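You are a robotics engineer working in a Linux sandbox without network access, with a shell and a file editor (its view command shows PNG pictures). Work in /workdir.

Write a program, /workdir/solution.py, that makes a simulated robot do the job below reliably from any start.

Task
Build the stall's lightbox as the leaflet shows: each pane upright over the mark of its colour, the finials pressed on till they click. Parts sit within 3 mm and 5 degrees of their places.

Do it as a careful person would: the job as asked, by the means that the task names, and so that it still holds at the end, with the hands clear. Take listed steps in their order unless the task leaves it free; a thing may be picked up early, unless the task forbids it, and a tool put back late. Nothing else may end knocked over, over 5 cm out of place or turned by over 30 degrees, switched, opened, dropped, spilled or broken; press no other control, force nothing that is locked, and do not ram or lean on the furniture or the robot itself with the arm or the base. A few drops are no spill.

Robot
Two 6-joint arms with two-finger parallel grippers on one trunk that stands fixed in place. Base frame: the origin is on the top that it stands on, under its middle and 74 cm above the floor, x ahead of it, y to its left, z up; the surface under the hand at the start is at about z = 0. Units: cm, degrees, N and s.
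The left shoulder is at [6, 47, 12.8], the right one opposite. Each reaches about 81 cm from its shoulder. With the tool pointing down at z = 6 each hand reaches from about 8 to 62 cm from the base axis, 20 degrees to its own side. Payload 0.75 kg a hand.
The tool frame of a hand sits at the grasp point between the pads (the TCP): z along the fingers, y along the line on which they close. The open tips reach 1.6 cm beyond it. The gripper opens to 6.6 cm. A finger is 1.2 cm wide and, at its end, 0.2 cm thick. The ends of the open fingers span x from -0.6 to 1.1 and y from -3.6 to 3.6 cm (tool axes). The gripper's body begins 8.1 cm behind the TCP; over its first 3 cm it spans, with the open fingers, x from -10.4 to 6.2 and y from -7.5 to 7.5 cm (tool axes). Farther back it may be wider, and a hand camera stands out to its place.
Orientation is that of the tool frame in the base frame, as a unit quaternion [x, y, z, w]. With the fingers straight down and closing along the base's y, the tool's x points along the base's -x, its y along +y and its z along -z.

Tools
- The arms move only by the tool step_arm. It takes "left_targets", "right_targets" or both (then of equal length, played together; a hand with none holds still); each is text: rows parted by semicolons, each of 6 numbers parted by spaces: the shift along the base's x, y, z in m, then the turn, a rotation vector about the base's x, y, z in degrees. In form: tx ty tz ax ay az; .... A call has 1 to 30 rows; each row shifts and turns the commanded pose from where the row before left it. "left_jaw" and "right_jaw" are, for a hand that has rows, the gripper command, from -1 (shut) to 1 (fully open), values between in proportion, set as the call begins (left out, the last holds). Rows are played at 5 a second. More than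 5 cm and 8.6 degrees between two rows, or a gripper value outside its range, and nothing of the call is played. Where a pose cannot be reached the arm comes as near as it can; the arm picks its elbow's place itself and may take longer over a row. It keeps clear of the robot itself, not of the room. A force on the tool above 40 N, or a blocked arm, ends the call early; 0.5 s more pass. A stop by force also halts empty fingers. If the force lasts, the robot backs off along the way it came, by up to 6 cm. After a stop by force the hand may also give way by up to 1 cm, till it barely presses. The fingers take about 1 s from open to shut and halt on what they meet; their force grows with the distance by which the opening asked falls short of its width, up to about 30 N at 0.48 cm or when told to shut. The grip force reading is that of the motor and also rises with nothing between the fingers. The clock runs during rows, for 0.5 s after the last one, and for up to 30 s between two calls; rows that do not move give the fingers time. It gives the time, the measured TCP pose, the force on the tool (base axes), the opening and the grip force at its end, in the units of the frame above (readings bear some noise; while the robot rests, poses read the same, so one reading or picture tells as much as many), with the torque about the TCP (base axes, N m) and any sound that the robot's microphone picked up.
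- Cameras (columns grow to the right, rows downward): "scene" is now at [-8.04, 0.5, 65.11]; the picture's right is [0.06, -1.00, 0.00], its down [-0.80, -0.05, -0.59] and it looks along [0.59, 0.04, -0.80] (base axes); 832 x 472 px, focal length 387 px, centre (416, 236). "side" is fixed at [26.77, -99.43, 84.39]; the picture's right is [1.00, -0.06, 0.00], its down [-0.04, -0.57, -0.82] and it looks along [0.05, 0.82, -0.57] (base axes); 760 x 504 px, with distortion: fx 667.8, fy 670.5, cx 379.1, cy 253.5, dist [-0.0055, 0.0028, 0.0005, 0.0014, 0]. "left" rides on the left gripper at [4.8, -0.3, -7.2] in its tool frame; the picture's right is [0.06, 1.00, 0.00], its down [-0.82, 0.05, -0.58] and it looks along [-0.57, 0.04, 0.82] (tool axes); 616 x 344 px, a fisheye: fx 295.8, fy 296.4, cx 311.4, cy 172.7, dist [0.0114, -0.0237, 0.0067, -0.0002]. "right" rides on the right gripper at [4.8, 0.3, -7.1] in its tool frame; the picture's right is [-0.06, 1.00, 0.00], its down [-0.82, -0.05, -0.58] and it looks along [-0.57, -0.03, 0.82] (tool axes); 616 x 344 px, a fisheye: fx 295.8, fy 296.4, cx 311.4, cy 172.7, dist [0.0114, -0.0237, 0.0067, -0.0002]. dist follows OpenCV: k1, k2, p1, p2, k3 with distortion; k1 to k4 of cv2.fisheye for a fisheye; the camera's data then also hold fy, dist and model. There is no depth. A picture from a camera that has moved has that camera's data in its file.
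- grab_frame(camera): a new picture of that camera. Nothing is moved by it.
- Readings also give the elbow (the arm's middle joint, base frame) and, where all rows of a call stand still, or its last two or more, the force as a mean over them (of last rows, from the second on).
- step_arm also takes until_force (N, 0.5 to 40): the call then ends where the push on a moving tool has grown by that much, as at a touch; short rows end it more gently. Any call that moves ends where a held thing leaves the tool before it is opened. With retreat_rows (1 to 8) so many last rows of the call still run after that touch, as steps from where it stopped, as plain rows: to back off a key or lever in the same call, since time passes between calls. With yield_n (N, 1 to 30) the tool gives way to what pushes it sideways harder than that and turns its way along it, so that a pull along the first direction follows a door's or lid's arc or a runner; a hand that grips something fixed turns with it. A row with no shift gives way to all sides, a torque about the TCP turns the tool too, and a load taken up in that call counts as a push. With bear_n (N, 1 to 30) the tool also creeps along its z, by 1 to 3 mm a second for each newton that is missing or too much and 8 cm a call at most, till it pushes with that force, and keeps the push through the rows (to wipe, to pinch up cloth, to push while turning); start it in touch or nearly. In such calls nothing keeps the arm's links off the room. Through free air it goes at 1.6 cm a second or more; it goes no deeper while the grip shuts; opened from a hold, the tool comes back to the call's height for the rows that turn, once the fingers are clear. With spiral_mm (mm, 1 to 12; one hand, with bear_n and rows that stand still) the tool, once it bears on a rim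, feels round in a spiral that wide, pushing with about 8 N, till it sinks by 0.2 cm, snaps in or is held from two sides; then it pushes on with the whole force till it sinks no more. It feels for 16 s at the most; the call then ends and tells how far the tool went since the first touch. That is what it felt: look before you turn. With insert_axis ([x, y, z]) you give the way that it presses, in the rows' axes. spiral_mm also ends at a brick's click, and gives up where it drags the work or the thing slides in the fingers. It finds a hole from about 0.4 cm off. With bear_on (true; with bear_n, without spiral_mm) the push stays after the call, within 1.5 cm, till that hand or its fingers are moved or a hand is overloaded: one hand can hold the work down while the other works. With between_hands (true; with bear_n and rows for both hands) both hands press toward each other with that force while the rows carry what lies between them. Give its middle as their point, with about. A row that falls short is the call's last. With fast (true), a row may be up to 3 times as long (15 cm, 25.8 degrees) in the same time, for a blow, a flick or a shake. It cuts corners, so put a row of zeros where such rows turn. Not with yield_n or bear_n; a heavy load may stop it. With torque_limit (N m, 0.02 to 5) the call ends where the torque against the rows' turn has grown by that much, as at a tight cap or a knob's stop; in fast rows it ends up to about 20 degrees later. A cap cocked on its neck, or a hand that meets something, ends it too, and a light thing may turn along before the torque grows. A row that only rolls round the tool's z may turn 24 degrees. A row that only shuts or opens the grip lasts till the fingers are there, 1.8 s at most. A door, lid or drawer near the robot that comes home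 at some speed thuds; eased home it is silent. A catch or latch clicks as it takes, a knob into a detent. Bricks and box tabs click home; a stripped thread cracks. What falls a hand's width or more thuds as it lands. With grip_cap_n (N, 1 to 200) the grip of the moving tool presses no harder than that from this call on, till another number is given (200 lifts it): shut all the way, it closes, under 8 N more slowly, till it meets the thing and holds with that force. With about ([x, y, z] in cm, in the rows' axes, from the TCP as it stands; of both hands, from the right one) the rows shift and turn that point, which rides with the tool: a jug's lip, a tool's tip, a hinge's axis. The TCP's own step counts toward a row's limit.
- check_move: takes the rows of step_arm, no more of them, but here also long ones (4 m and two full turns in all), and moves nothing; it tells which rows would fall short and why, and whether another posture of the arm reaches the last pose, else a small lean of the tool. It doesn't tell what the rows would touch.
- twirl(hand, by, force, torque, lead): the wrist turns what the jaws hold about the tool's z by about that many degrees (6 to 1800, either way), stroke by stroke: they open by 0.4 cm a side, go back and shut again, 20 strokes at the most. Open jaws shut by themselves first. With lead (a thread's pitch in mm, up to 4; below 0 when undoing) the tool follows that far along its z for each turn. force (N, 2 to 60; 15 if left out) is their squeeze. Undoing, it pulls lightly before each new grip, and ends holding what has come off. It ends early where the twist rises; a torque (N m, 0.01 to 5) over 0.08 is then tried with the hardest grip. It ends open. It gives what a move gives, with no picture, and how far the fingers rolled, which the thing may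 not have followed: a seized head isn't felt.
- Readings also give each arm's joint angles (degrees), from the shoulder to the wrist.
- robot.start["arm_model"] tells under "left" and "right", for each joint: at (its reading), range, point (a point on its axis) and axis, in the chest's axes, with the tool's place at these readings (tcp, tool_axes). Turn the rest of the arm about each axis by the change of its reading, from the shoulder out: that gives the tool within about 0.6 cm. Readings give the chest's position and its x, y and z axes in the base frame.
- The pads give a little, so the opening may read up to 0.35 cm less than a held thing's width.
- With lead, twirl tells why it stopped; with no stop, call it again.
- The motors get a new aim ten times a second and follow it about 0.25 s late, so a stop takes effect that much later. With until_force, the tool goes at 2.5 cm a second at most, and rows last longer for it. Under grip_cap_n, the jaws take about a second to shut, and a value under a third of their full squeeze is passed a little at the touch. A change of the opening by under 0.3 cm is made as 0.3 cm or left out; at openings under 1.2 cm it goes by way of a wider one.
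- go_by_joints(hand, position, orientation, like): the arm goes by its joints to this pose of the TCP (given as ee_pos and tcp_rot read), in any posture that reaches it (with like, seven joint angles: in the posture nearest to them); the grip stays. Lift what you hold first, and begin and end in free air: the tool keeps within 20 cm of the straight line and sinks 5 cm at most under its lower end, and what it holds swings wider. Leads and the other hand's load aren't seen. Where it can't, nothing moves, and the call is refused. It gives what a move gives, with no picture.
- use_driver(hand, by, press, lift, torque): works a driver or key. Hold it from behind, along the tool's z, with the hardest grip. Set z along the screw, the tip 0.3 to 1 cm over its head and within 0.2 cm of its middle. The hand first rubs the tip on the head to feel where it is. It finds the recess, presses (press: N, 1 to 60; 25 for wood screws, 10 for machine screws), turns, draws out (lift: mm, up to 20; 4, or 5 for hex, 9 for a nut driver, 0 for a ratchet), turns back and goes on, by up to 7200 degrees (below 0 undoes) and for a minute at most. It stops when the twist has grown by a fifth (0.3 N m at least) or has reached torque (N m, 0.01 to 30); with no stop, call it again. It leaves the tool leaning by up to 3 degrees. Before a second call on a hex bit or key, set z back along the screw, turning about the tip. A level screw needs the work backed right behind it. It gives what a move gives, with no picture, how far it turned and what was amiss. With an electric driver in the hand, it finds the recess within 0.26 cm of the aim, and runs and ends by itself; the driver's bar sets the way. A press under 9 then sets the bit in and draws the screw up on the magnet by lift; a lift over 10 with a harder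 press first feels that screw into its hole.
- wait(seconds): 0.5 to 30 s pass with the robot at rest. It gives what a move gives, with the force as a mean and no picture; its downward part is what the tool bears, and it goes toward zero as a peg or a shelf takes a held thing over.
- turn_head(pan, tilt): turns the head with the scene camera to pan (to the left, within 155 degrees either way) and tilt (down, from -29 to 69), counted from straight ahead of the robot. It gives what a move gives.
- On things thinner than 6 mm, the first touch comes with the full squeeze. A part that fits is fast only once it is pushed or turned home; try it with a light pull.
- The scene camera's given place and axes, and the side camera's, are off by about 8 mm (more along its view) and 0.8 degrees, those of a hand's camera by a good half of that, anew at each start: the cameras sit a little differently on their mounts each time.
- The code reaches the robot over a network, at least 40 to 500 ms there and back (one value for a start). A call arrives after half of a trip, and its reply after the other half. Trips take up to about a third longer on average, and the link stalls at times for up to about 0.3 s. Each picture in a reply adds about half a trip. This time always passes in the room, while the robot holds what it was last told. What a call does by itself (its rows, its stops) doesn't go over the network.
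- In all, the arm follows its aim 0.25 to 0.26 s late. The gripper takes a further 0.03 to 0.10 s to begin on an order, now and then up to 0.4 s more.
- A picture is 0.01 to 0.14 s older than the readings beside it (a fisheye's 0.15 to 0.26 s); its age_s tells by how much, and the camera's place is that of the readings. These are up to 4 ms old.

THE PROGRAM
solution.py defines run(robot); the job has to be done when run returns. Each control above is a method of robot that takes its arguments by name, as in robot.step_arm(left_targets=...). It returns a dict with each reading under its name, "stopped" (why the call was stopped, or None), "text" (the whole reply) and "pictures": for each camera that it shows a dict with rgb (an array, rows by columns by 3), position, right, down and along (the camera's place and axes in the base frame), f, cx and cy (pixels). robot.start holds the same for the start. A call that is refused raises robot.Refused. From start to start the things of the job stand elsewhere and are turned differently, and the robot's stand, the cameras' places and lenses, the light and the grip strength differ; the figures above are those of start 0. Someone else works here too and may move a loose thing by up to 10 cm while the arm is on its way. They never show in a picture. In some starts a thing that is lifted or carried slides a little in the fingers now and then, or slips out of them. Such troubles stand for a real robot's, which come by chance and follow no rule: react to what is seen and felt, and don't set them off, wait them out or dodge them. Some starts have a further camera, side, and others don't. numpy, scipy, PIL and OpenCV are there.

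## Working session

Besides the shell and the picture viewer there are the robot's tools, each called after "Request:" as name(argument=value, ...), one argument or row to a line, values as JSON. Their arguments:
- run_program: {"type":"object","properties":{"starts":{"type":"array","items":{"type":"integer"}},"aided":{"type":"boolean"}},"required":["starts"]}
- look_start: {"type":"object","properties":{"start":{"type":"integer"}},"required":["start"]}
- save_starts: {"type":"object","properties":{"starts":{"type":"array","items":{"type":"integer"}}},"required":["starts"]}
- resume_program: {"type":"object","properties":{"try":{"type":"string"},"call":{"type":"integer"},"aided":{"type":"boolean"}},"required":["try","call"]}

Start 0 reads:
time_s: 0.0
left_ee_pos: [32.87, 12.94, 22.7]
left_tcp_rot: [0.003, 1.0, 0.008, -0.007]
left_force: [-0.5, 0.0, 0.3]
left_torque: [0.03, 0.03, 0.0]
left_finger_gap: 6.6
left_gripper_force: 0.2
left_joint angles: [51.8, 15.9, 0.0, 69.1, 0.0, 96.3, 51.4]
left_elbow: [14.61, 36.1, 39.99]
right_ee_pos: [26.58, -11.14, 28.29]
right_tcp_rot: [-0.004, 1.0, -0.009, -0.005]
right_force: [-0.5, 0.0, 0.3]
right_torque: [0.02, -0.04, 0.01]
right_finger_gap: 6.6
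right_gripper_force: 0.2
right_joint angles: [60.1, 13.4, 0.0, 61.9, 0.0, 106.0, 59.7]
right_elbow: [12.4, -36.04, 40.61]
chest position: [-0.02, 0.0, 12.8]
chest axes: [[1.0, 0.0004, 0.0], [-0.0004, 1.0, 0.0], [0.0, 0.0, 1.0]]
head pan, tilt: [3.6, 53.5]
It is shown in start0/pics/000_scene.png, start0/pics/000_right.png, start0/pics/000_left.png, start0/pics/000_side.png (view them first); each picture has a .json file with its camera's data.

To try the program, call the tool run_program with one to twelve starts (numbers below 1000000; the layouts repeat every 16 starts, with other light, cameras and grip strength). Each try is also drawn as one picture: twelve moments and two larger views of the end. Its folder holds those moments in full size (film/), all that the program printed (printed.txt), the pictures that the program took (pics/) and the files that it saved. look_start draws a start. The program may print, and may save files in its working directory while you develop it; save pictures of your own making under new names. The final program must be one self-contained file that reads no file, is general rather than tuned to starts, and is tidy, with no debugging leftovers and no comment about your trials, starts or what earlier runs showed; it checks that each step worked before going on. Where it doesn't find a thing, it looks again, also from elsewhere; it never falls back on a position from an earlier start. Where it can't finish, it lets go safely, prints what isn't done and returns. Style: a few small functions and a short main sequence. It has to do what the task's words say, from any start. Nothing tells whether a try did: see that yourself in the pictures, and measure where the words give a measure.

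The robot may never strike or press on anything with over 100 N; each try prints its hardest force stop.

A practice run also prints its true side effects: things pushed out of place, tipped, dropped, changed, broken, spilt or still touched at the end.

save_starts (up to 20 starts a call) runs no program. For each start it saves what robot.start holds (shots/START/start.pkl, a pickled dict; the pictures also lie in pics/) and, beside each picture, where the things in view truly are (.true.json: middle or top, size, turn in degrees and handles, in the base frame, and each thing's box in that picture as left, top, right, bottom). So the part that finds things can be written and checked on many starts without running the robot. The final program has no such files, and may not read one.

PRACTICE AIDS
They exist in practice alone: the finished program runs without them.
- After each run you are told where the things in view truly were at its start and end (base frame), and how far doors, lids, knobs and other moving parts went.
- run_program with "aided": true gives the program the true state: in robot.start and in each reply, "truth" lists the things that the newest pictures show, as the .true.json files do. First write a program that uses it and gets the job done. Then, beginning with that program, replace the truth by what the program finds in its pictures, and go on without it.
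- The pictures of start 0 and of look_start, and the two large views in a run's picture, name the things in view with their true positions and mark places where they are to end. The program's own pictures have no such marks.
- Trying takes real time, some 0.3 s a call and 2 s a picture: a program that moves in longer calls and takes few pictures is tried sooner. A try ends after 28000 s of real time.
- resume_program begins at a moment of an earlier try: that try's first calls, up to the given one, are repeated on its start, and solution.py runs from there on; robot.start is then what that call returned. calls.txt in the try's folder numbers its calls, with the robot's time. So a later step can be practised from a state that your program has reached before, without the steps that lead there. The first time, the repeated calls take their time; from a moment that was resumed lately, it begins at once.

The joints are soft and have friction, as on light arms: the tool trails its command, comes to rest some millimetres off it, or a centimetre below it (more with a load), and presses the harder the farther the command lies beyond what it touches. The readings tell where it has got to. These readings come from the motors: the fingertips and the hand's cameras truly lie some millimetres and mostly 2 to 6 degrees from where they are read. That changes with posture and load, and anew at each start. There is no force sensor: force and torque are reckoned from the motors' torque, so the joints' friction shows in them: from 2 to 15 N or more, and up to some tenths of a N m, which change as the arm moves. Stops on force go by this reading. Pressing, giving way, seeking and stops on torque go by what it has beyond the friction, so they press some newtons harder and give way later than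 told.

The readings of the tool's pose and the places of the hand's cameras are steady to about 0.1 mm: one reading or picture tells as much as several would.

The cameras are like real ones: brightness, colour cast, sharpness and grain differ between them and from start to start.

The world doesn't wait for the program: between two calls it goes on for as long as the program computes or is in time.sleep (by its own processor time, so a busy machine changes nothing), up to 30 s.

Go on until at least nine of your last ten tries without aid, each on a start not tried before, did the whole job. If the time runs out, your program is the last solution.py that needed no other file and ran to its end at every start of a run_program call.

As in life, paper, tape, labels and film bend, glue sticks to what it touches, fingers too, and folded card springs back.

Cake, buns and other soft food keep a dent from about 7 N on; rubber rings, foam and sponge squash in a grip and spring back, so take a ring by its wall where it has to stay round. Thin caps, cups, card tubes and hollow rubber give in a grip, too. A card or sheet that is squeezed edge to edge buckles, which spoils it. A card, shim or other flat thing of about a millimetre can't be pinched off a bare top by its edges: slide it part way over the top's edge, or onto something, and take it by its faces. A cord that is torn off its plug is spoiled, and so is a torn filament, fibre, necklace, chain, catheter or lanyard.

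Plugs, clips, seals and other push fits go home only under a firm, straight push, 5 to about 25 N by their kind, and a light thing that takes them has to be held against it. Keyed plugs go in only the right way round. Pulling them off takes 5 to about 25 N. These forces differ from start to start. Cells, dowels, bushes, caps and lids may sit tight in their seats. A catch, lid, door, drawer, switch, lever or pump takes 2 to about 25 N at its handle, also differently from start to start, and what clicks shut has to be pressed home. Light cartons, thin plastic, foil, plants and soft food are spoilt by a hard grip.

```bash
cd /workdir; ls -laR . | head -50; cat start0/pics/*.json; nproc; python3 -c "import cv2, scipy, numpy; print(cv2.__version__, scipy.__version__, numpy.__version__)"
```

```text
.:
total 16
drwxr-xr-x  4 agent agent 4096 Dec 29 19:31 .
drwxr-xr-x 22 root  root  4096 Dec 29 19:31 ..
drwxr-xr-x  2 agent agent 4096 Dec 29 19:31 pics
drwxr-xr-x  3 agent agent 4096 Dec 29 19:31 start0

./pics:
total 8
drwxr-xr-x 2 agent agent 4096 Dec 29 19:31 .
drwxr-xr-x 4 agent agent 4096 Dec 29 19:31 ..

./start0:
total 12
drwxr-xr-x 3 agent agent 4096 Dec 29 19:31 .
drwxr-xr-x 4 agent agent 4096 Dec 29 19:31 ..
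drwxr-xr-x 2 agent agent 4096 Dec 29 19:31 pics

./start0/pics:
total 1856
drwxr-xr-x 2 agent agent   4096 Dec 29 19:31 .
drwxr-xr-x 3 agent agent   4096 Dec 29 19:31 ..
-rw-r--r-- 1 agent agent    270 Jan  1  1970 000_left.json
-rw-r--r-- 1 agent agent 312016 Jan  1  1970 000_left.png
-rw-r--r-- 1 agent agent    273 Jan  1  1970 000_right.json
-rw-r--r-- 1 agent agent 328392 Jan  1  1970 000_right.png
-rw-r--r-- 1 agent agent    191 Jan  1  1970 000_scene.json
-rw-r--r-- 1 agent agent 639030 Jan  1  1970 000_scene.png
-rw-r--r-- 1 agent agent    272 Jan  1  1970 000_side.json
-rw-r--r-- 1 agent agent 583514 Jan  1  1970 000_side.png
{"position": [28.17, 12.51, 29.84], "right": [-0.0544, 0.9984, 0.0175], "down": [0.8244, 0.035, 0.565], "along": [0.5634, 0.0452, -0.8249], "f": 295.8, "cx": 311.4, "cy": 172.7, "fy": 296.4, "dist": [0.0114, -0.0237, 0.0067, -0.0002], "model": "fisheye", "age_s": 0.159}{"position": [21.96, -10.7, 35.44], "right": [0.0528, 0.9984, -0.0186], "down": [0.8228, -0.033, 0.5673], "along": [0.5658, -0.0452, -0.8233], "f": 295.8, "cx": 311.4, "cy": 172.7, "fy": 296.4, "dist": [0.0114, -0.0237, 0.0067, -0.0002], "model": "fisheye", "age_s": 0.168}{"position": [-8.04, 0.5, 65.11], "right": [0.0629, -0.998, 0.0], "down": [-0.8024, -0.0505, -0.5946], "along": [0.5934, 0.0374, -0.804], "f": 386.6, "cx": 416.0, "cy": 236.0, "age_s": 0.056}{"position": [26.77, -99.43, 84.39], "right": [0.998, -0.0635, 0.0], "down": [-0.0365, -0.5739, -0.8181], "along": [0.0519, 0.8165, -0.575], "f": 667.8, "cx": 379.1, "cy": 253.5, "fy": 670.5, "dist": [-0.0055, 0.0028, 0.0005, 0.0014, 0], "model": "radial", "age_s": 0.047}2
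4.12.0 1.16.1 2.3.5
```

View /workdir/start0/pics/000_scene.png

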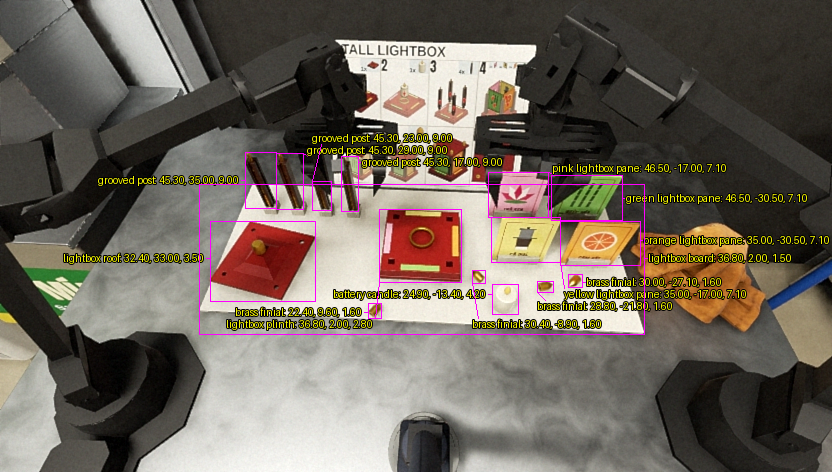

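View /workdir/start0/pics/000_right.png

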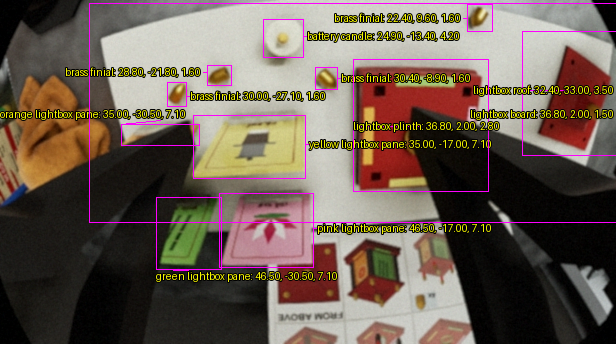

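View /workdir/start0/pics/000_left.png

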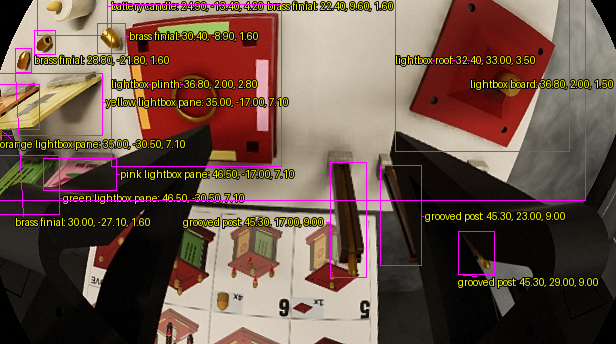

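View /workdir/start0/pics/000_side.png

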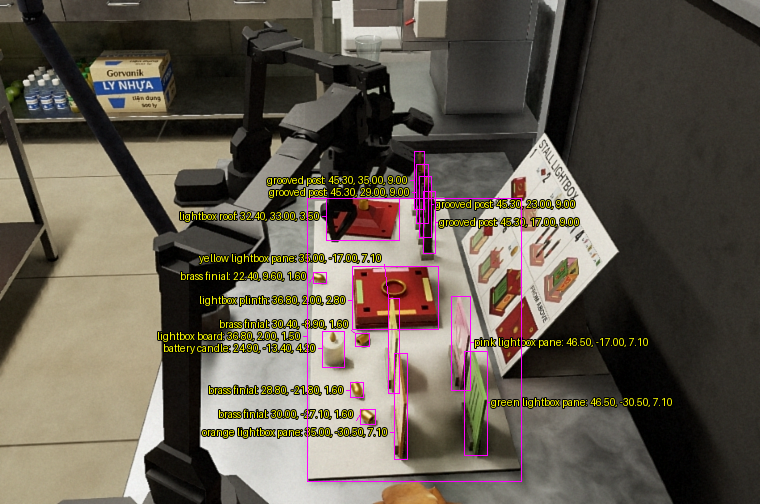

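Request:
save_starts(
  starts=[0,1,2,3,4,5,6,7,8,9,10,11,12,13,14,15],
)

```text
shots/0: start.pkl, pics/000_scene.true.json, pics/000_right.true.json, pics/000_left.true.json, pics/000_side.true.json
shots/1: start.pkl, pics/000_scene.true.json, pics/000_right.true.json, pics/000_left.true.json, pics/000_side.true.json
shots/2: start.pkl, pics/000_scene.true.json, pics/000_right.true.json, pics/000_left.true.json, pics/000_side.true.json
shots/3: start.pkl, pics/000_scene.true.json, pics/000_right.true.json, pics/000_left.true.json, pics/000_side.true.json
shots/4: start.pkl, pics/000_scene.true.json, pics/000_right.true.json, pics/000_left.true.json, pics/000_side.true.json
shots/5: start.pkl, pics/000_scene.true.json, pics/000_right.true.json, pics/000_left.true.json, pics/000_side.true.json
shots/6: start.pkl, pics/000_scene.true.json, pics/000_right.true.json, pics/000_left.true.json, pics/000_side.true.json
shots/7: start.pkl, pics/000_scene.true.json, pics/000_right.true.json, pics/000_left.true.json, pics/000_side.true.json
shots/8: start.pkl, pics/000_scene.true.json, pics/000_right.true.json, pics/000_left.true.json, pics/000_side.true.json
shots/9: start.pkl, pics/000_scene.true.json, pics/000_right.true.json, pics/000_left.true.json, pics/000_side.true.json
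shots/10: start.pkl, pics/000_scene.true.json, pics/000_right.true.json, pics/000_left.true.json, pics/000_side.true.json
shots/11: start.pkl, pics/000_scene.true.json, pics/000_right.true.json, pics/000_left.true.json, pics/000_side.true.json
shots/12: start.pkl, pics/000_scene.true.json, pics/000_right.true.json, pics/000_left.true.json, pics/000_side.true.json
shots/13: start.pkl, pics/000_scene.true.json, pics/000_right.true.json, pics/000_left.true.json, pics/000_side.true.json
shots/14: start.pkl, pics/000_scene.true.json, pics/000_right.true.json, pics/000_left.true.json, pics/000_side.true.json
shots/15: start.pkl, pics/000_scene.true.json, pics/000_right.true.json, pics/000_left.true.json, pics/000_side.true.json
```

```bash
cd /workdir; ls shots/0 shots/0/pics; cat shots/0/pics/000_scene.true.json; echo; python3 -c "
import pickle
d=pickle.load(open('shots/0/start.pkl','rb'))
for k,v in d.items():
    if k=='pictures':
        for c,p in v.items(): print(c,{a:(b.shape if a=='rgb' else b) for a,b in p.items()})
    else: print(k,repr(v))
"
```

```text
shots/0:
pics
start.pkl

shots/0/pics:
000_left.json
000_left.png
000_left.true.json
000_right.json
000_right.png
000_right.true.json
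000_scene.json
000_scene.png
000_scene.true.json
000_side.json
000_side.png
000_side.true.json
{"time_s": 0.0, "things": [{"name": "green lightbox pane", "centre": [46.5, -30.5, 7.1], "size": [10.0, 0.4, 12.5], "yaw": -90.0, "tilt": 2, "foot_top_z": [0.8, 13.3], "box": [551, 175, 622, 220]}, {"name": "orange lightbox pane", "centre": [35.0, -30.5, 7.1], "size": [10.0, 0.4, 12.5], "yaw": -90.0, "tilt": 2, "foot_top_z": [0.8, 13.3], "box": [560, 221, 640, 265]}, {"name": "yellow lightbox pane", "centre": [35.0, -17.0, 7.1], "size": [10.0, 0.4, 12.5], "yaw": -90.0, "tilt": 2, "foot_top_z": [0.8, 13.3], "box": [491, 217, 560, 262]}, {"name": "pink lightbox pane", "centre": [46.5, -17.0, 7.1], "size": [10.0, 0.4, 12.5], "yaw": -90.0, "tilt": 2, "foot_top_z": [0.8, 13.3], "box": [488, 172, 548, 217]}, {"name": "grooved post", "centre": [45.3, 35.0, 9.0], "size": [1.8, 1.8, 16.1], "yaw": -180.0, "tilt": 0, "foot_top_z": [0.9, 17.0], "box": [245, 152, 276, 208]}, {"name": "grooved post", "centre": [45.3, 29.0, 9.0], "size": [1.8, 1.8, 16.1], "yaw": 90.0, "tilt": 0, "foot_top_z": [0.9, 17.0], "box": [276, 153, 303, 209]}, {"name": "grooved post", "centre": [45.3, 23.0, 9.0], "size": [1.8, 1.8, 16.1], "yaw": -180.0, "tilt": 0, "foot_top_z": [0.9, 17.0], "box": [312, 181, 331, 210]}, {"name": "grooved post", "centre": [45.3, 17.0, 9.0], "size": [1.8, 1.8, 16.1], "yaw": 90.0, "tilt": 0, "foot_top_z": [0.9, 17.0], "box": [341, 156, 358, 211]}, {"name": "battery candle", "centre": [24.9, -13.4, 4.2], "size": [3.8, 3.8, 6.7], "yaw": -102.0, "tilt": 0, "foot_top_z": [0.8, 7.5], "box": [492, 284, 518, 314]}, {"name": "lightbox roof", "centre": [32.4, 33.0, 3.5], "size": [15.0, 15.0, 5.4], "yaw": 78.0, "tilt": 0, "foot_top_z": [0.8, 6.2], "box": [210, 221, 315, 301]}, {"name": "brass finial",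 "centre": [30.4, -8.9, 1.6], "size": [1.7, 1.7, 2.6], "yaw": 132.0, "tilt": 89, "foot_top_z": [0.8, 2.5], "box": [472, 270, 485, 283]}, {"name": "brass finial", "centre": [22.4, 9.6, 1.6], "size": [1.7, 1.7, 2.6], "yaw": 58.0, "tilt": 89, "foot_top_z": [0.8, 2.5], "box": [368, 303, 381, 318]}, {"name": "brass finial", "centre": [28.8, -21.8, 1.6], "size": [1.7, 1.7, 2.6], "yaw": 16.0, "tilt": 89, "foot_top_z": [0.8, 2.5], "box": [537, 281, 553, 292]}, {"name": "brass finial", "centre": [30.0, -27.1, 1.6], "size": [1.7, 1.7, 2.6], "yaw": -136.0, "tilt": 89, "foot_top_z": [0.8, 2.5], "box": [568, 274, 582, 287]}, {"name": "lightbox plinth", "centre": [36.8, 2.0, 2.8], "size": [15.6, 15.6, 3.9], "yaw": -90.0, "tilt": 0, "foot_top_z": [0.8, 4.7], "box": [379, 209, 461, 282]}, {"name": "lightbox board", "centre": [36.8, 2.0, 1.5], "size": [80.0, 32.0, 3.0], "yaw": -90.0, "tilt": 0, "foot_top_z": [0.0, 3.0], "box": [199, 184, 644, 334]}]}
stopped None
text 'time_s: 0.0\nleft_ee_pos: [32.87, 12.94, 22.7]\nleft_tcp_rot: [0.003, 1.0, 0.008, -0.007]\nleft_force: [-0.5, 0.0, 0.3]\nleft_torque: [0.03, 0.03, 0.0]\nleft_finger_gap: 6.6\nleft_gripper_force: 0.2\nleft_joint angles: [51.8, 15.9, 0.0, 69.1, 0.0, 96.3, 51.4]\nleft_elbow: [14.61, 36.1, 39.99]\nright_ee_pos: [26.58, -11.14, 28.29]\nright_tcp_rot: [-0.004, 1.0, -0.009, -0.005]\nright_force: [-0.5, 0.0, 0.3]\nright_torque: [0.02, -0.04, 0.01]\nright_finger_gap: 6.6\nright_gripper_force: 0.2\nright_joint angles: [60.1, 13.4, 0.0, 61.9, 0.0, 106.0, 59.7]\nright_elbow: [12.4, -36.04, 40.61]\nchest position: [-0.02, 0.0, 12.8]\nchest axes: [[1.0, 0.0004, 0.0], [-0.0004, 1.0, 0.0], [0.0, 0.0, 1.0]]\nhead pan, tilt: [3.6, 53.5]'
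time_s 0.0
left_ee_pos [32.87, 12.94, 22.7]
left_tcp_rot [0.003, 1.0, 0.008, -0.007]
left_force [-0.5, 0.0, 0.3]
left_torque [0.03, 0.03, 0.0]
left_finger_gap 6.6
left_gripper_force 0.2
left_joint angles [51.8, 15.9, 0.0, 69.1, 0.0, 96.3, 51.4]
left_elbow [14.61, 36.1, 39.99]
right_ee_pos [26.58, -11.14, 28.29]
right_tcp_rot [-0.004, 1.0, -0.009, -0.005]
right_force [-0.5, 0.0, 0.3]
right_torque [0.02, -0.04, 0.01]
right_finger_gap 6.6
right_gripper_force 0.2
right_joint angles [60.1, 13.4, 0.0, 61.9, 0.0, 106.0, 59.7]
right_elbow [12.4, -36.04, 40.61]
chest position [-0.02, 0.0, 12.8]
chest axes [[1.0, 0.0004, 0.0], [-0.0004, 1.0, 0.0], [0.0, 0.0, 1.0]]
head pan, tilt [3.6, 53.5]
scene {'position': array([-8.04,  0.5 , 65.11]), 'right': array([ 0.0629, -0.998 ,  0.    ]), 'down': array([-0.8024, -0.0505, -0.5946]), 'along': array([ 0.5934,  0.0374, -0.804 ]), 'f': 386.6, 'cx': 416.0, 'cy': 236.0, 'age_s': 0.056, 'rgb': (472, 832, 3)}
right {'position': array([ 21.96, -10.7 ,  35.44]), 'right': array([ 0.0528,  0.9984, -0.0186]), 'down': array([ 0.8228, -0.033 ,  0.5673]), 'along': array([ 0.5658, -0.0452, -0.8233]), 'f': 295.8, 'cx': 311.4, 'cy': 172.7, 'fy': 296.4, 'dist': array([ 0.0114, -0.0237,  0.0067, -0.0002]), 'model': 'fisheye', 'age_s': 0.168, 'rgb': (344, 616, 3)}
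left {'position': array([28.17, 12.51, 29.84]), 'right': array([-0.0544,  0.9984,  0.0175]), 'down': array([0.8244, 0.035 , 0.565 ]), 'along': array([ 0.5634,  0.0452, -0.8249]), 'f': 295.8, 'cx': 311.4, 'cy': 172.7, 'fy': 296.4, 'dist': array([ 0.0114, -0.0237,  0.0067, -0.0002]), 'model': 'fisheye', 'age_s': 0.159, 'rgb': (344, 616, 3)}
side {'position': array([ 26.77, -99.43,  84.39]), 'right': array([ 0.998 , -0.0635,  0.    ]), 'down': array([-0.0365, -0.5739, -0.8181]), 'along': array([ 0.0519,  0.8165, -0.575 ]), 'f': 667.8, 'cx': 379.1, 'cy': 253.5, 'fy': 670.5, 'dist': array([-0.0055,  0.0028,  0.0005,  0.0014,  0.    ]), 'model': 'radial', 'age_s': 0.047, 'rgb': (504, 760, 3)}
arm_model {'left': {'at': [51.75, 15.91, 0.0, 69.06, 0.05, 96.29, 51.38], 'range': [[-175.0, 175.0], [-104.0, 70.0], [0.0, 0.0], [2.0, 178.0], [-175.0, 175.0], [-105.0, 126.0], [-175.0, 175.0]], 'point': [[6.0, 47.0, -4.8], [6.0, 47.0, 0.0], [6.0, 47.0, 0.0], [14.64, 36.05, 27.22], [26.97, 20.4, 28.98], [33.14, 12.58, 29.86], [32.99, 12.75, 19.38]], 'axis': [[0.0, 0.0, -1.0], [0.7853, 0.6191, 0.0], [0.0, 0.0, 0.0], [0.7853, 0.6191, 0.0], [-0.6167, 0.7823, -0.0878], [0.7854, 0.619, -0.0008], [0.0142, -0.0166, 0.9998]], 'slides': [False, False, False, False, False, False, False], 'tcp': [32.86, 12.91, 9.89], 'tool_axes': [[-0.9999, 0.0056, 0.0135], [0.0058, 0.9998, 0.0165], [-0.0134, 0.0166, -0.9998]]}, 'right': {'at': [60.14, 13.38, 0.0, 61.86, 0.03, 105.97, 59.73], 'range': [[-175.0, 175.0], [-104.0, 70.0], [0.0, 0.0], [2.0, 178.0], [-175.0, 175.0], [-105.0, 126.0], [-175.0, 175.0]], 'point': [[6.0, -47.0, -4.8], [6.0, -47.0, 0.0], [6.0, -47.0, 0.0], [12.34, -35.96, 27.81], [21.97, -19.18, 32.91], [26.78, -10.8, 35.46], [26.67, -10.99, 24.98]], 'axis': [[0.0, 0.0, 1.0], [-0.8672, 0.4979,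 0.0], [0.0, 0.0, 0.0], [-0.8672, 0.4979, 0.0], [0.4815, 0.8386, 0.2548], [-0.8673, 0.4978, 0.0005], [-0.011, -0.0181, -0.9998]], 'slides': [False, False, False, False, False, False, False], 'tcp': [26.57, -11.16, 15.49], 'tool_axes': [[-0.9999, -0.0065, 0.0103], [-0.0067, 0.9998, -0.018], [-0.0102, -0.0181, -0.9998]]}}
```

```bash
cd /workdir; cat > tab.py <<'E'
import json,glob,pickle
for s in range(16):
    th={}
    d=pickle.load(open(f'shots/{s}/start.pkl','rb'))
    print('==',s,list(d['pictures']),d['left_ee_pos'],d['right_ee_pos'],d['head pan, tilt'],d['pictures']['scene']['position'], d['pictures']['scene']['f'], d['chest position'])
    for f in sorted(glob.glob(f'shots/{s}/pics/*.true.json')):
        for t in json.load(open(f))['things']:
            th[(t['name'],tuple(t['centre']))]=t
    for k in sorted(th):
        t=th[k]; print('  ',t['name'],t['centre'],t['size'],t['yaw'],t['tilt'],t['foot_top_z'], {a:b for a,b in t.items() if a not in('name','centre','size','yaw','tilt','foot_top_z','box')} or '')
E
python3 tab.py | head -150
```

```text
== 0 ['scene', 'right', 'left', 'side'] [32.87, 12.94, 22.7] [26.58, -11.14, 28.29] [3.6, 53.5] [-8.04  0.5  65.11] 386.6 [-0.02, 0.0, 12.8]
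   battery candle [24.9, -13.4, 4.2] [3.8, 3.8, 6.7] -102.0 0 [0.8, 7.5] 
   brass finial [22.4, 9.6, 1.6] [1.7, 1.7, 2.6] 58.0 89 [0.8, 2.5] 
   brass finial [28.8, -21.8, 1.6] [1.7, 1.7, 2.6] 16.0 89 [0.8, 2.5] 
   brass finial [30.0, -27.1, 1.6] [1.7, 1.7, 2.6] -136.0 89 [0.8, 2.5] 
   brass finial [30.4, -8.9, 1.6] [1.7, 1.7, 2.6] 132.0 89 [0.8, 2.5] 
   green lightbox pane [46.5, -30.5, 7.1] [10.0, 0.4, 12.5] -90.0 2 [0.8, 13.3] 
   grooved post [45.3, 17.0, 9.0] [1.8, 1.8, 16.1] 90.0 0 [0.9, 17.0] 
   grooved post [45.3, 23.0, 9.0] [1.8, 1.8, 16.1] -180.0 0 [0.9, 17.0] 
   grooved post [45.3, 29.0, 9.0] [1.8, 1.8, 16.1] 90.0 0 [0.9, 17.0] 
   grooved post [45.3, 35.0, 9.0] [1.8, 1.8, 16.1] -180.0 0 [0.9, 17.0] 
   lightbox board [36.8, 2.0, 1.5] [80.0, 32.0, 3.0] -90.0 0 [0.0, 3.0] 
   lightbox plinth [36.8, 2.0, 2.8] [15.6, 15.6, 3.9] -90.0 0 [0.8, 4.7] 
   lightbox roof [32.4, 33.0, 3.5] [15.0, 15.0, 5.4] 78.0 0 [0.8, 6.2] 
   orange lightbox pane [35.0, -30.5, 7.1] [10.0, 0.4, 12.5] -90.0 2 [0.8, 13.3] 
   pink lightbox pane [46.5, -17.0, 7.1] [10.0, 0.4, 12.5] -90.0 2 [0.8, 13.3] 
   yellow lightbox pane [35.0, -17.0, 7.1] [10.0, 0.4, 12.5] -90.0 2 [0.8, 13.3] 
== 1 ['scene', 'right', 'left', 'side'] [27.58, 8.76, 28.01] [31.4, -16.25, 28.31] [-0.7, 58.8] [-8.65 -0.1  64.41] 284.9 [-0.0, 0.01, 12.81]
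   battery candle [21.5, -4.8, 4.2] [3.8, 3.8, 6.7] 174.0 0 [0.8, 7.5] 
   brass finial [23.4, -17.3, 1.6] [1.7, 1.7, 2.6] -8.0 89 [0.8, 2.5] 
   brass finial [24.4, -22.2, 1.6] [1.7, 1.7, 2.6] -72.0 89 [0.8, 2.5] 
   brass finial [28.9, -11.9, 1.6] [1.7, 1.7, 2.6] -13.0 89 [0.8, 2.5] 
   brass finial [30.5, -29.9, 1.6] [1.7, 1.7, 2.6] -19.0 89 [0.8, 2.5] 
   green lightbox pane [46.5, -30.5, 7.1] [10.0, 0.4, 12.5] -90.0 2 [0.8, 13.3] 
   grooved post [45.3, 17.0, 9.0] [1.8, 1.8, 16.1] 90.0 0 [0.9, 17.0] 
   grooved post [45.3, 23.0, 9.0] [1.8, 1.8, 16.1] -180.0 0 [0.9, 17.0] 
   grooved post [45.3, 29.0, 9.0] [1.8, 1.8, 16.1] 90.0 0 [0.9, 17.0] 
   grooved post [45.3, 35.0, 9.0] [1.8, 1.8, 16.1] -180.0 0 [0.9, 17.0] 
   lightbox board [36.8, 2.0, 1.5] [80.0, 32.0, 3.0] -90.0 0 [0.0, 3.0] 
   lightbox plinth [36.8, 2.0, 2.8] [15.6, 15.6, 3.9] -90.0 0 [0.8, 4.7] 
   lightbox roof [32.0, 42.3, 3.5] [15.0, 15.0, 5.4] -176.0 6 [0.0, 7.0] 
   orange lightbox pane [35.0, -30.5, 7.1] [10.0, 0.4, 12.5] -90.0 2 [0.8, 13.3] 
   pink lightbox pane [46.5, -17.0, 7.1] [10.0, 0.4, 12.5] -90.0 2 [0.8, 13.3] 
   yellow lightbox pane [35.0, -17.0, 7.1] [10.0, 0.4, 12.5] -90.0 2 [0.8, 13.3] 
== 2 ['scene', 'right', 'left', 'side'] [34.02, 9.18, 22.58] [33.7, -24.71, 22.85] [-6.9, 45.8] [-7.27 -1.06 66.23] 287.9 [0.01, -0.02, 12.79]
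   battery candle [21.0, -4.4, 4.2] [3.8, 3.8, 6.7] -91.0 0 [0.8, 7.5] 
   brass finial [24.5, -30.5, 1.6] [1.7, 1.7, 2.6] 38.0 89 [0.8, 2.5] 
   brass finial [24.9, 6.5, 1.6] [1.7, 1.7, 2.6] 163.0 89 [0.8, 2.5] 
   brass finial [29.0, -29.4, 1.6] [1.7, 1.7, 2.6] -105.0 89 [0.8, 2.5] 
   brass finial [41.7, -27.1, 1.6] [1.7, 1.7, 2.6] 80.0 89 [0.8, 2.5] 
   green lightbox pane [46.5, -35.5, 7.1] [10.0, 0.4, 12.5] -90.0 2 [0.8, 13.3] 
   grooved post [45.3, 12.0, 9.0] [1.8, 1.8, 16.1] 90.0 0 [0.9, 17.0] 
   grooved post [45.3, 18.0, 9.0] [1.8, 1.8, 16.1] 180.0 0 [0.9, 17.0] 
   grooved post [45.3, 24.0, 9.0] [1.8, 1.8, 16.1] 90.0 0 [0.9, 17.0] 
   grooved post [45.3, 30.0, 9.0] [1.8, 1.8, 16.1] 180.0 0 [0.9, 17.0] 
   lightbox board [36.8, -3.0, 1.5] [80.0, 32.0, 3.0] -90.0 0 [0.0, 3.0] 
   lightbox plinth [36.8, -3.0, 2.8] [15.6, 15.6, 3.9] -90.0 0 [0.8, 4.7] 
   lightbox roof [31.7, 32.8, 3.5] [15.0, 15.0, 5.4] 59.0 0 [0.8, 6.2] 
   orange lightbox pane [35.0, -35.5, 7.1] [10.0, 0.4, 12.5] -90.0 2 [0.8, 13.3] 
   pink lightbox pane [46.5, -22.0, 7.1] [10.0, 0.4, 12.5] -90.0 2 [0.8, 13.3] 
   yellow lightbox pane [35.0, -22.0, 7.1] [10.0, 0.4, 12.5] -90.0 2 [0.8, 13.3] 
== 3 ['scene', 'right', 'left', 'side'] [34.26, 8.45, 22.59] [31.71, -15.51, 25.64] [-6.7, 46.9] [-7.37 -1.02 66.06] 297.0 [-0.01, -0.01, 12.8]
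   battery candle [18.8, 21.1, 3.4] [3.8, 3.8, 6.7] 165.0 0 [0.0, 6.7] 
   brass finial [25.2, -26.2, 1.6] [1.7, 1.7, 2.6] -170.0 89 [0.8, 2.5] 
   brass finial [26.4, -0.3, 1.6] [1.7, 1.7, 2.6] -149.0 89 [0.8, 2.5] 
   brass finial [26.4, 6.4, 1.6] [1.7, 1.7, 2.6] -106.0 89 [0.8, 2.5] 
   brass finial [29.6, -33.4, 1.6] [1.7, 1.7, 2.6] -76.0 89 [0.8, 2.5] 
   green lightbox pane [46.5, -30.5, 7.1] [10.0, 0.4, 12.5] -90.0 2 [0.8, 13.3] 
   grooved post [45.3, 17.0, 9.0] [1.8, 1.8, 16.1] 90.0 0 [0.9, 17.0] 
   grooved post [45.3, 23.0, 9.0] [1.8, 1.8, 16.1] -180.0 0 [0.9, 17.0] 
   grooved post [45.3, 29.0, 9.0] [1.8, 1.8, 16.1] 90.0 0 [0.9, 17.0] 
   grooved post [45.3, 35.0, 9.0] [1.8, 1.8, 16.1] -180.0 0 [0.9, 17.0] 
   lightbox board [36.8, 2.0, 1.5] [80.0, 32.0, 3.0] -90.0 0 [0.0, 3.0] 
   lightbox plinth [36.8, 2.0, 2.8] [15.6, 15.6, 3.9] -90.0 0 [0.8, 4.7] 
   lightbox roof [30.8, 31.0, 3.5] [15.0, 15.0, 5.4] -90.0 0 [0.8, 6.2] 
   orange lightbox pane [35.0, -30.5, 7.1] [10.0, 0.4, 12.5] -90.0 2 [0.8, 13.3] 
   pink lightbox pane [46.5, -17.0, 7.1] [10.0, 0.4, 12.5] -90.0 2 [0.8, 13.3] 
   yellow lightbox pane [35.0, -17.0, 7.1] [10.0, 0.4, 12.5] -90.0 2 [0.8, 13.3] 
== 4 ['scene', 'right', 'left', 'side'] [27.62, 76.19, 21.73] [34.93, -4.23, 22.52] [24.6, 61.0] [-9.59  2.94 64.13] 298.4 [0.01, 0.01, 12.81]
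   battery candle [18.5, 10.6, 3.4] [3.8, 3.8, 6.7] -64.0 0 [0.0, 6.7] 
   brass finial [18.4, 19.8, 0.8] [1.7, 1.7, 2.6] 42.0 89 [0.0, 1.7] 
   brass finial [20.8, -14.7, 1.6] [1.7, 1.7, 2.6] 175.0 89 [0.8, 2.5] 
   brass finial [22.9, -0.8, 1.6] [1.7, 1.7, 2.6] -179.0 89 [0.8, 2.5] 
   brass finial [32.1, -24.4, 1.6] [1.7, 1.7, 2.6] 172.0 89 [0.8, 2.5] 
   green lightbox pane [46.5, -20.5, 7.1] [10.0, 0.4, 12.5] -90.0 2 [0.8, 13.3] 
   grooved post [45.3, 27.0, 9.0] [1.8, 1.8, 16.1] 90.0 0 [0.9, 17.0] 
   grooved post [45.3, 33.0, 9.0] [1.8, 1.8, 16.1] 180.0 0 [0.9, 17.0] 
   grooved post [45.3, 39.0, 9.0] [1.8, 1.8, 16.1] 90.0 0 [0.9, 17.0] 
   grooved post [45.3, 45.0, 9.0] [1.8, 1.8, 16.1] 180.0 0 [0.9, 17.0] 
   lightbox board [36.8, 12.0, 1.5] [80.0, 32.0, 3.0] -90.0 0 [0.0, 3.0] 
   lightbox plinth [36.8, 12.0, 2.8] [15.6, 15.6, 3.9] -90.0 0 [0.8, 4.7] 
   lightbox roof [30.7, 38.8, 3.5] [15.0, 15.0, 5.4] 91.0 0 [0.8, 6.2] 
   orange lightbox pane [35.0, -20.5, 7.1] [10.0, 0.4, 12.5] -90.0 2 [0.8, 13.3] 
   pink lightbox pane [46.5, -7.0, 7.1] [10.0, 0.4, 12.5] -90.0 2 [0.8, 13.3] 
   yellow lightbox pane [35.0, -7.0, 7.1] [10.0, 0.4, 12.5] -90.0 2 [0.8, 13.3] 
== 5 ['scene', 'right', 'left', 'side'] [33.08, 12.4, 22.66] [33.86, -9.49, 22.6] [6.5, 55.0] [-8.24  0.87 64.9 ] 388.7 [0.0, -0.0, 12.8]
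   battery candle [23.7, 1.0, 4.2] [3.8, 3.8, 6.7] -124.0 0 [0.8, 7.5] 
   brass finial [18.1, 0.6, 0.8] [1.7, 1.7, 2.6] -13.0 89 [0.0, 1.7] 
   brass finial [25.3, -20.6, 1.6] [1.7, 1.7, 2.6] -149.0 89 [0.8, 2.5] 
   brass finial [30.3, -23.8, 1.6] [1.7, 1.7, 2.6] -52.0 89 [0.8, 2.5] 
   brass finial [31.2, -6.7, 1.6] [1.7, 1.7, 2.6] -105.0 89 [0.8, 2.5] 
   green lightbox pane [46.5, -25.5, 7.1] [10.0, 0.4, 12.5] -90.0 2 [0.8, 13.3] 
   grooved post [45.3, 22.0, 9.0] [1.8, 1.8, 16.1] 90.0 0 [0.9, 17.0] 
   grooved post [45.3, 28.0, 9.0] [1.8, 1.8, 16.1] -180.0 0 [0.9, 17.0] 
   grooved post [45.3, 34.0, 9.0] [1.8, 1.8, 16.1] 90.0 0 [0.9, 17.0] 
   grooved post [45.3, 40.0, 9.0] [1.8, 1.8, 16.1] -180.0 0 [0.9, 17.0] 
   lightbox board [36.8, 7.0, 1.5] [80.0, 32.0, 3.0] -90.0 0 [0.0, 3.0] 
   lightbox plinth [36.8, 7.0, 2.8] [15.6, 15.6, 3.9] -90.0 0 [0.8, 4.7] 
   lightbox roof [31.7, 33.0, 3.5] [15.0, 15.0, 5.4] 32.0 0 [0.8, 6.2] 
   orange lightbox pane [35.0, -25.5, 7.1] [10.0, 0.4, 12.5] -90.0 2 [0.8, 13.3] 
   pink lightbox pane [46.5, -12.0, 7.1] [10.0, 0.4, 12.5] -90.0 2 [0.8, 13.3] 
   yellow lightbox pane [35.0, -12.0, 7.1] [10.0, 0.4, 12.5] -90.0 2 [0.8, 13.3] 
== 6 ['scene', 'right', 'left', 'side'] [31.52, 16.03, 25.09] [33.52, -10.66, 24.98] [9.1, 53.3] [-8.09  1.27 65.14] 288.8 [-0.0, 0.0, 12.8]
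   battery candle [23.1, 18.4, 4.2] [3.8, 3.8, 6.7] -180.0 0 [0.8, 7.5] 
   brass finial [18.9, -2.1, 0.8] [1.7, 1.7, 2.6] 100.0 89 [0.0, 1.7] 
   brass finial [21.7, -20.1, 1.6] [1.7, 1.7, 2.6] 61.0 89 [0.8, 2.5] 
   brass finial [26.0, 12.6, 1.6] [1.7, 1.7, 2.6] -131.0 89 [0.8, 2.5] 
   brass finial [31.3, -31.1, 1.6] [1.7, 1.7, 2.6] 62.0 89 [0.8, 2.5] 
   green lightbox pane [46.5, -25.5, 7.1] [10.0, 0.4, 12.5] -90.0 2 [0.8, 13.3] 
   grooved post [45.3, 22.0, 9.0] [1.8, 1.8, 16.1] 90.0 0 [0.9, 17.0] 
   grooved post [45.3, 28.0, 9.0] [1.8, 1.8, 16.1] -180.0 0 [0.9, 17.0] 
   grooved post [45.3, 34.0, 9.0] [1.8, 1.8, 16.1] 90.0 0 [0.9, 17.0] 
   grooved post [45.3, 40.0, 9.0] [1.8, 1.8, 16.1] -180.0 0 [0.9, 17.0] 
   lightbox board [36.8, 7.0, 1.5] [80.0, 32.0, 3.0] -90.0 0 [0.0, 3.0] 
   lightbox plinth [36.8, 7.0, 2.8] [15.6, 15.6, 3.9] -90.0 0 [0.8, 4.7] 
   lightbox roof [30.8, 36.0, 3.5] [15.0, 15.0, 5.4] -90.0 0 [0.8, 6.2] 
   orange lightbox pane [35.0, -25.5, 7.1] [10.0, 0.4, 12.5] -90.0 2 [0.8, 13.3] 
   pink lightbox pane [46.5, -12.0, 7.1] [10.0, 0.4, 12.5] -90.0 2 [0.8, 13.3] 
   yellow lightbox pane [35.0, -12.0, 7.1] [10.0, 0.4, 12.5] -90.0 2 [0.8, 13.3] 
== 7 ['scene', 'right', 'left', 'side'] [30.21, 74.03, 21.8] [34.34, -7.43, 22.55] [12.7, 47.7] [-7.6   1.89 65.94] 292.3 [0.0, 0.01, 12.8]
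   battery candle [23.9, 5.0, 4.2] [3.8, 3.8, 6.7] 152.0 0 [0.8, 7.5] 
   brass finial [22.1, -6.5, 1.6] [1.7, 1.7, 2.6] 12.0 89 [0.8, 2.5] 
   brass finial [23.8, -0.5, 1.6] [1.7, 1.7, 2.6] 135.0 89 [0.8, 2.5] 
   brass finial [29.2, -18.6, 1.6] [1.7, 1.7, 2.6] -26.0 89 [0.8, 2.5] 
   brass finial [30.6, -27.4, 1.6] [1.7, 1.7, 2.6] 116.0 89 [0.8, 2.5] 
   green lightbox pane [46.5, -25.5, 7.1] [10.0, 0.4, 12.5] -90.0 2 [0.8, 13.3] 
   grooved post [45.3, 22.0, 9.0] [1.8, 1.8, 16.1] 90.0 0 [0.9, 17.0] 
   grooved post [45.3, 28.0, 9.0] [1.8, 1.8, 16.1] -180.0 0 [0.9, 17.0] 
   grooved post [45.3, 34.0, 9.0] [1.8, 1.8, 16.1] 90.0 0 [0.9, 17.0] 
   grooved post [45.3, 40.0, 9.0] [1.8, 1.8, 16.1] -180.0 0 [0.9, 17.0] 
   lightbox board [36.8, 7.0, 1.5] [80.0, 32.0, 3.0] -90.0 0 [0.0, 3.0] 
   lightbox plinth [36.8, 7.0, 2.8] [15.6, 15.6, 3.9] -90.0 0 [0.8, 4.7] 
   lightbox roof [32.0, 41.8, 3.5] [15.0, 15.0, 5.4] -132.0 0 [0.8, 6.2] 
   orange lightbox pane [35.0, -25.5, 7.1] [10.0, 0.4, 12.5] -90.0 2 [0.8, 13.3] 
   pink lightbox pane [46.5, -12.0, 7.1] [10.0, 0.4, 12.5] -90.0 2 [0.8, 13.3] 
   yellow lightbox pane [35.0, -12.0, 7.1] [10.0, 0.4, 12.5] -90.0 2 [0.8, 13.3] 
== 8 ['scene', 'right', 'left', 'side'] [33.35, 11.55, 22.63] [35.62, -21.76, 22.8] [15.7, 61.6] [-9.28  1.9  64.06] 297.4 [0.02, 0.0, 12.8]
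   battery candle [15.7, 11.6, 1.9] [3.8, 3.8, 6.7] -88.0 90 [-0.7, 4.5] 
   brass finial [17.0, -21.5, 0.8] [1.7, 1.7, 2.6] -5.0 89 [0.0, 1.7] 
   brass finial [19.0, 2.4, 0.8] [1.7, 1.7, 2.6] 9.0 90 [-0.2, 1.8] 
   brass finial [26.5, -20.2, 1.6] [1.7, 1.7, 2.6] 96.0 89 [0.8, 2.5] 
   brass finial [26.9, -35.2, 1.6] [1.7, 1.7, 2.6] 46.0 89 [0.8, 2.5] 
   green lightbox pane [46.5, -30.5, 7.1] [10.0, 0.4, 12.5] -90.0 2 [0.8, 13.3] 
   grooved post [45.3, 17.0, 9.0] [1.8, 1.8, 16.1] 90.0 0 [0.9, 17.0] 
   grooved post [45.3, 23.0, 9.0] [1.8, 1.8, 16.1] 180.0 0 [0.9, 17.0] 
   grooved post [45.3, 29.0, 9.0] [1.8, 1.8, 16.1] 90.0 0 [0.9, 17.0] 
   grooved post [45.3, 35.0, 9.0] [1.8, 1.8, 16.1] 180.0 0 [0.9, 17.0] 
   lightbox board [36.8, 2.0, 1.5] [80.0, 32.0, 3.0] -90.0 0 [0.0, 3.0] 
   lightbox plinth [36.8, 2.0, 2.8] [15.6, 15.6, 3.9] -90.0 0 [0.8, 4.7] 
   lightbox roof [32.3, 32.8, 3.5] [15.0, 15.0, 5.4] -99.0 0 [0.8, 6.2] 
```

```bash
cd /workdir; python3 -c "
import cv2,numpy as np
for g in range(2):
    ims=[cv2.imread(f'shots/{s}/pics/000_scene.png') for s in range(g*8,g*8+8)]
    print([i.shape for i in ims])
    ims=[cv2.resize(i,(832,472)) for i in ims]
    cv2.imwrite(f'm{g}.png',np.vstack([np.hstack(ims[i:i+2]) for i in range(0,8,2)]))
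"
```

```text
[(472, 832, 3), (472, 832, 3), (472, 832, 3), (472, 832, 3), (472, 832, 3), (472, 832, 3), (472, 832, 3), (472, 832, 3)]
[(472, 832, 3), (472, 832, 3), (472, 832, 3), (472, 832, 3), (472, 832, 3), (472, 832, 3), (472, 832, 3), (472, 832, 3)]
```

```bash
cd /workdir; python3 tab.py | tail -n +137 | grep -v -e post -e pane -e board
```

```text
== 8 ['scene', 'right', 'left', 'side'] [33.35, 11.55, 22.63] [35.62, -21.76, 22.8] [15.7, 61.6] [-9.28  1.9  64.06] 297.4 [0.02, 0.0, 12.8]
   battery candle [15.7, 11.6, 1.9] [3.8, 3.8, 6.7] -88.0 90 [-0.7, 4.5] 
   brass finial [17.0, -21.5, 0.8] [1.7, 1.7, 2.6] -5.0 89 [0.0, 1.7] 
   brass finial [19.0, 2.4, 0.8] [1.7, 1.7, 2.6] 9.0 90 [-0.2, 1.8] 
   brass finial [26.5, -20.2, 1.6] [1.7, 1.7, 2.6] 96.0 89 [0.8, 2.5] 
   brass finial [26.9, -35.2, 1.6] [1.7, 1.7, 2.6] 46.0 89 [0.8, 2.5] 
   lightbox plinth [36.8, 2.0, 2.8] [15.6, 15.6, 3.9] -90.0 0 [0.8, 4.7] 
   lightbox roof [32.3, 32.8, 3.5] [15.0, 15.0, 5.4] -99.0 0 [0.8, 6.2] 
== 9 ['scene', 'right', 'left', 'side'] [28.28, 5.8, 27.62] [35.52, -21.96, 22.75] [0.2, 55.7] [-8.270e+00  2.000e-02  6.481e+01] 389.2 [-0.01, -0.0, 12.79]
   battery candle [18.9, -5.2, 3.7] [3.8, 3.8, 6.7] -60.0 17 [-0.2, 7.7] 
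   brass finial [19.2, -23.4, 0.8] [1.7, 1.7, 2.6] -123.0 89 [0.0, 1.7] 
   brass finial [22.9, -28.9, 1.6] [1.7, 1.7, 2.6] 164.0 89 [0.8, 2.5] 
   brass finial [28.5, -14.7, 1.6] [1.7, 1.7, 2.6] -139.0 89 [0.8, 2.5] 
   brass finial [29.8, -33.1, 1.6] [1.7, 1.7, 2.6] -13.0 89 [0.8, 2.5] 
   lightbox plinth [36.8, -3.0, 2.8] [15.6, 15.6, 3.9] -90.0 0 [0.8, 4.7] 
   lightbox roof [32.7, 34.4, 3.5] [15.0, 15.0, 5.4] -116.0 0 [0.8, 6.2] 
== 10 ['scene', 'right', 'left', 'side'] [27.3, 9.4, 28.11] [30.75, -17.29, 24.97] [2.1, 55.6] [-8.27  0.29 64.82] 288.8 [0.0, 0.01, 12.8]
   battery candle [18.4, -0.9, 3.7] [3.8, 3.8, 6.7] 77.0 13 [-0.1, 7.5] 
   brass finial [16.3, -24.7, 0.8] [1.7, 1.7, 2.6] -101.0 89 [0.0, 1.7] 
   brass finial [26.5, -36.2, 1.6] [1.7, 1.7, 2.6] 149.0 89 [0.8, 2.5] 
   brass finial [26.5, -1.5, 1.6] [1.7, 1.7, 2.6] 149.0 89 [0.8, 2.5] 
   brass finial [26.6, 3.4, 1.6] [1.7, 1.7, 2.6] 26.0 89 [0.8, 2.5] 
   lightbox plinth [36.8, 2.0, 2.8] [15.6, 15.6, 3.9] -90.0 0 [0.8, 4.7] 
   lightbox roof [30.8, 36.5, 3.5] [15.0, 15.0, 5.4] -118.0 0 [0.8, 6.2] 
== 11 ['scene', 'right', 'left', 'side'] [33.86, 9.74, 22.61] [33.08, -12.01, 22.64] [-0.3, 58.7] [-8.650e+00 -4.000e-02  6.441e+01] 346.7 [-0.01, 0.0, 12.79]
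   battery candle [17.7, -5.9, 3.4] [3.8, 3.8, 6.7] -83.0 0 [0.0, 6.7] 
   brass finial [24.0, -4.9, 1.6] [1.7, 1.7, 2.6] 132.0 89 [0.8, 2.5] 
   brass finial [26.1, -33.5, 1.6] [1.7, 1.7, 2.6] 105.0 89 [0.8, 2.5] 
   brass finial [30.2, 14.6, 1.6] [1.7, 1.7, 2.6] -99.0 89 [0.8, 2.5] 
   brass finial [30.6, -21.3, 1.6] [1.7, 1.7, 2.6] -158.0 89 [0.8, 2.5] 
   lightbox plinth [36.8, 2.0, 2.8] [15.6, 15.6, 3.9] -90.0 0 [0.8, 4.7] 
   lightbox roof [30.6, 35.5, 3.5] [15.0, 15.0, 5.4] -167.0 0 [0.8, 6.2] 
== 12 ['scene', 'right', 'left', 'side'] [34.67, 6.57, 22.53] [34.34, -23.82, 22.82] [-10.7, 55.9] [-8.44 -1.43 64.78] 311.5 [0.01, 0.01, 12.81]
   battery candle [18.3, 14.4, 3.7] [3.8, 3.8, 6.7] -96.0 13 [-0.1, 7.4] 
   brass finial [15.2, -14.2, 0.8] [1.7, 1.7, 2.6] 154.0 89 [0.0, 1.7] 
   brass finial [19.6, -28.9, 0.8] [1.7, 1.7, 2.6] 40.0 90 [-0.2, 1.8] 
   brass finial [25.6, -7.2, 1.6] [1.7, 1.7, 2.6] -52.0 89 [0.8, 2.5] 
   brass finial [31.8, -30.2, 1.6] [1.7, 1.7, 2.6] 64.0 89 [0.8, 2.5] 
   lightbox plinth [36.8, -3.0, 2.8] [15.6, 15.6, 3.9] -90.0 0 [0.8, 4.7] 
   lightbox roof [30.8, 26.0, 3.5] [15.0, 15.0, 5.4] -90.0 0 [0.8, 6.2] 
== 13 ['scene', 'right', 'left', 'side'] [36.94, 66.25, 26.05] [33.14, -25.49, 25.46] [-7.4, 47.5] [-7.44 -1.12 65.98] 293.8 [0.02, 0.0, 12.8]
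   battery candle [21.5, -7.0, 4.2] [3.8, 3.8, 6.7] 79.0 0 [0.8, 7.5] 
   brass finial [14.1, -25.3, 0.8] [1.7, 1.7, 2.6] -143.0 89 [0.0, 1.7] 
   brass finial [19.3, -28.5, 0.8] [1.7, 1.7, 2.6] 32.0 89 [0.0, 1.7] 
   brass finial [21.8, -12.7, 1.6] [1.7, 1.7, 2.6] -18.0 89 [0.8, 2.5] 
   brass finial [28.1, -39.6, 1.6] [1.7, 1.7, 2.6] -2.0 89 [0.8, 2.5] 
   lightbox plinth [36.8, -3.0, 2.8] [15.6, 15.6, 3.9] -90.0 0 [0.8, 4.7] 
   lightbox roof [32.7, 35.8, 3.5] [15.0, 15.0, 5.4] 59.0 0 [0.8, 6.2] 
== 14 ['scene', 'right', 'left', 'side'] [34.22, 8.74, 22.63] [31.43, -16.08, 26.98] [8.3, 51.0] [-7.83  1.2  65.46] 304.8 [-0.0, -0.01, 12.79]
   battery candle [21.5, 10.3, 4.2] [3.8, 3.8, 6.7] -28.0 0 [0.8, 7.5] 
   brass finial [18.2, -27.5, 0.8] [1.7, 1.7, 2.6] 159.0 89 [0.0, 1.7] 
   brass finial [19.4, 5.1, 0.8] [1.7, 1.7, 2.6] 17.0 89 [0.0, 1.7] 
   brass finial [22.9, -23.1, 1.6] [1.7, 1.7, 2.6] -172.0 89 [0.8, 2.5] 
   brass finial [30.3, -30.6, 1.6] [1.7, 1.7, 2.6] -91.0 89 [0.8, 2.5] 
   lightbox plinth [36.8, -3.0, 2.8] [15.6, 15.6, 3.9] -90.0 0 [0.8, 4.7] 
   lightbox roof [32.4, 33.7, 3.5] [15.0, 15.0, 5.4] 4.0 0 [0.8, 6.2] 
== 15 ['scene', 'right', 'left', 'side'] [34.85, 5.27, 22.55] [28.83, -20.49, 27.53] [-9.9, 60.8] [-9.02 -1.22 64.15] 292.6 [0.0, 0.01, 12.8]
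   battery candle [15.2, -19.0, 3.4] [3.8, 3.8, 6.7] -29.0 0 [0.0, 6.7] 
   brass finial [17.3, 10.0, 0.8] [1.7, 1.7, 2.6] 107.0 89 [0.0, 1.7] 
   brass finial [19.1, -26.3, 0.8] [1.7, 1.7, 2.6] 159.0 90 [-0.2, 1.8] 
   brass finial [19.5, 2.7, 0.8] [1.7, 1.7, 2.6] 18.0 89 [0.0, 1.7] 
   brass finial [29.4, -32.6, 1.6] [1.7, 1.7, 2.6] 85.0 89 [0.8, 2.5] 
   lightbox plinth [36.8, -3.0, 2.8] [15.6, 15.6, 3.9] -90.0 0 [0.8, 4.7] 
   lightbox roof [32.7, 32.2, 3.5] [15.0, 15.0, 5.4] -28.0 0 [0.8, 6.2] 
```

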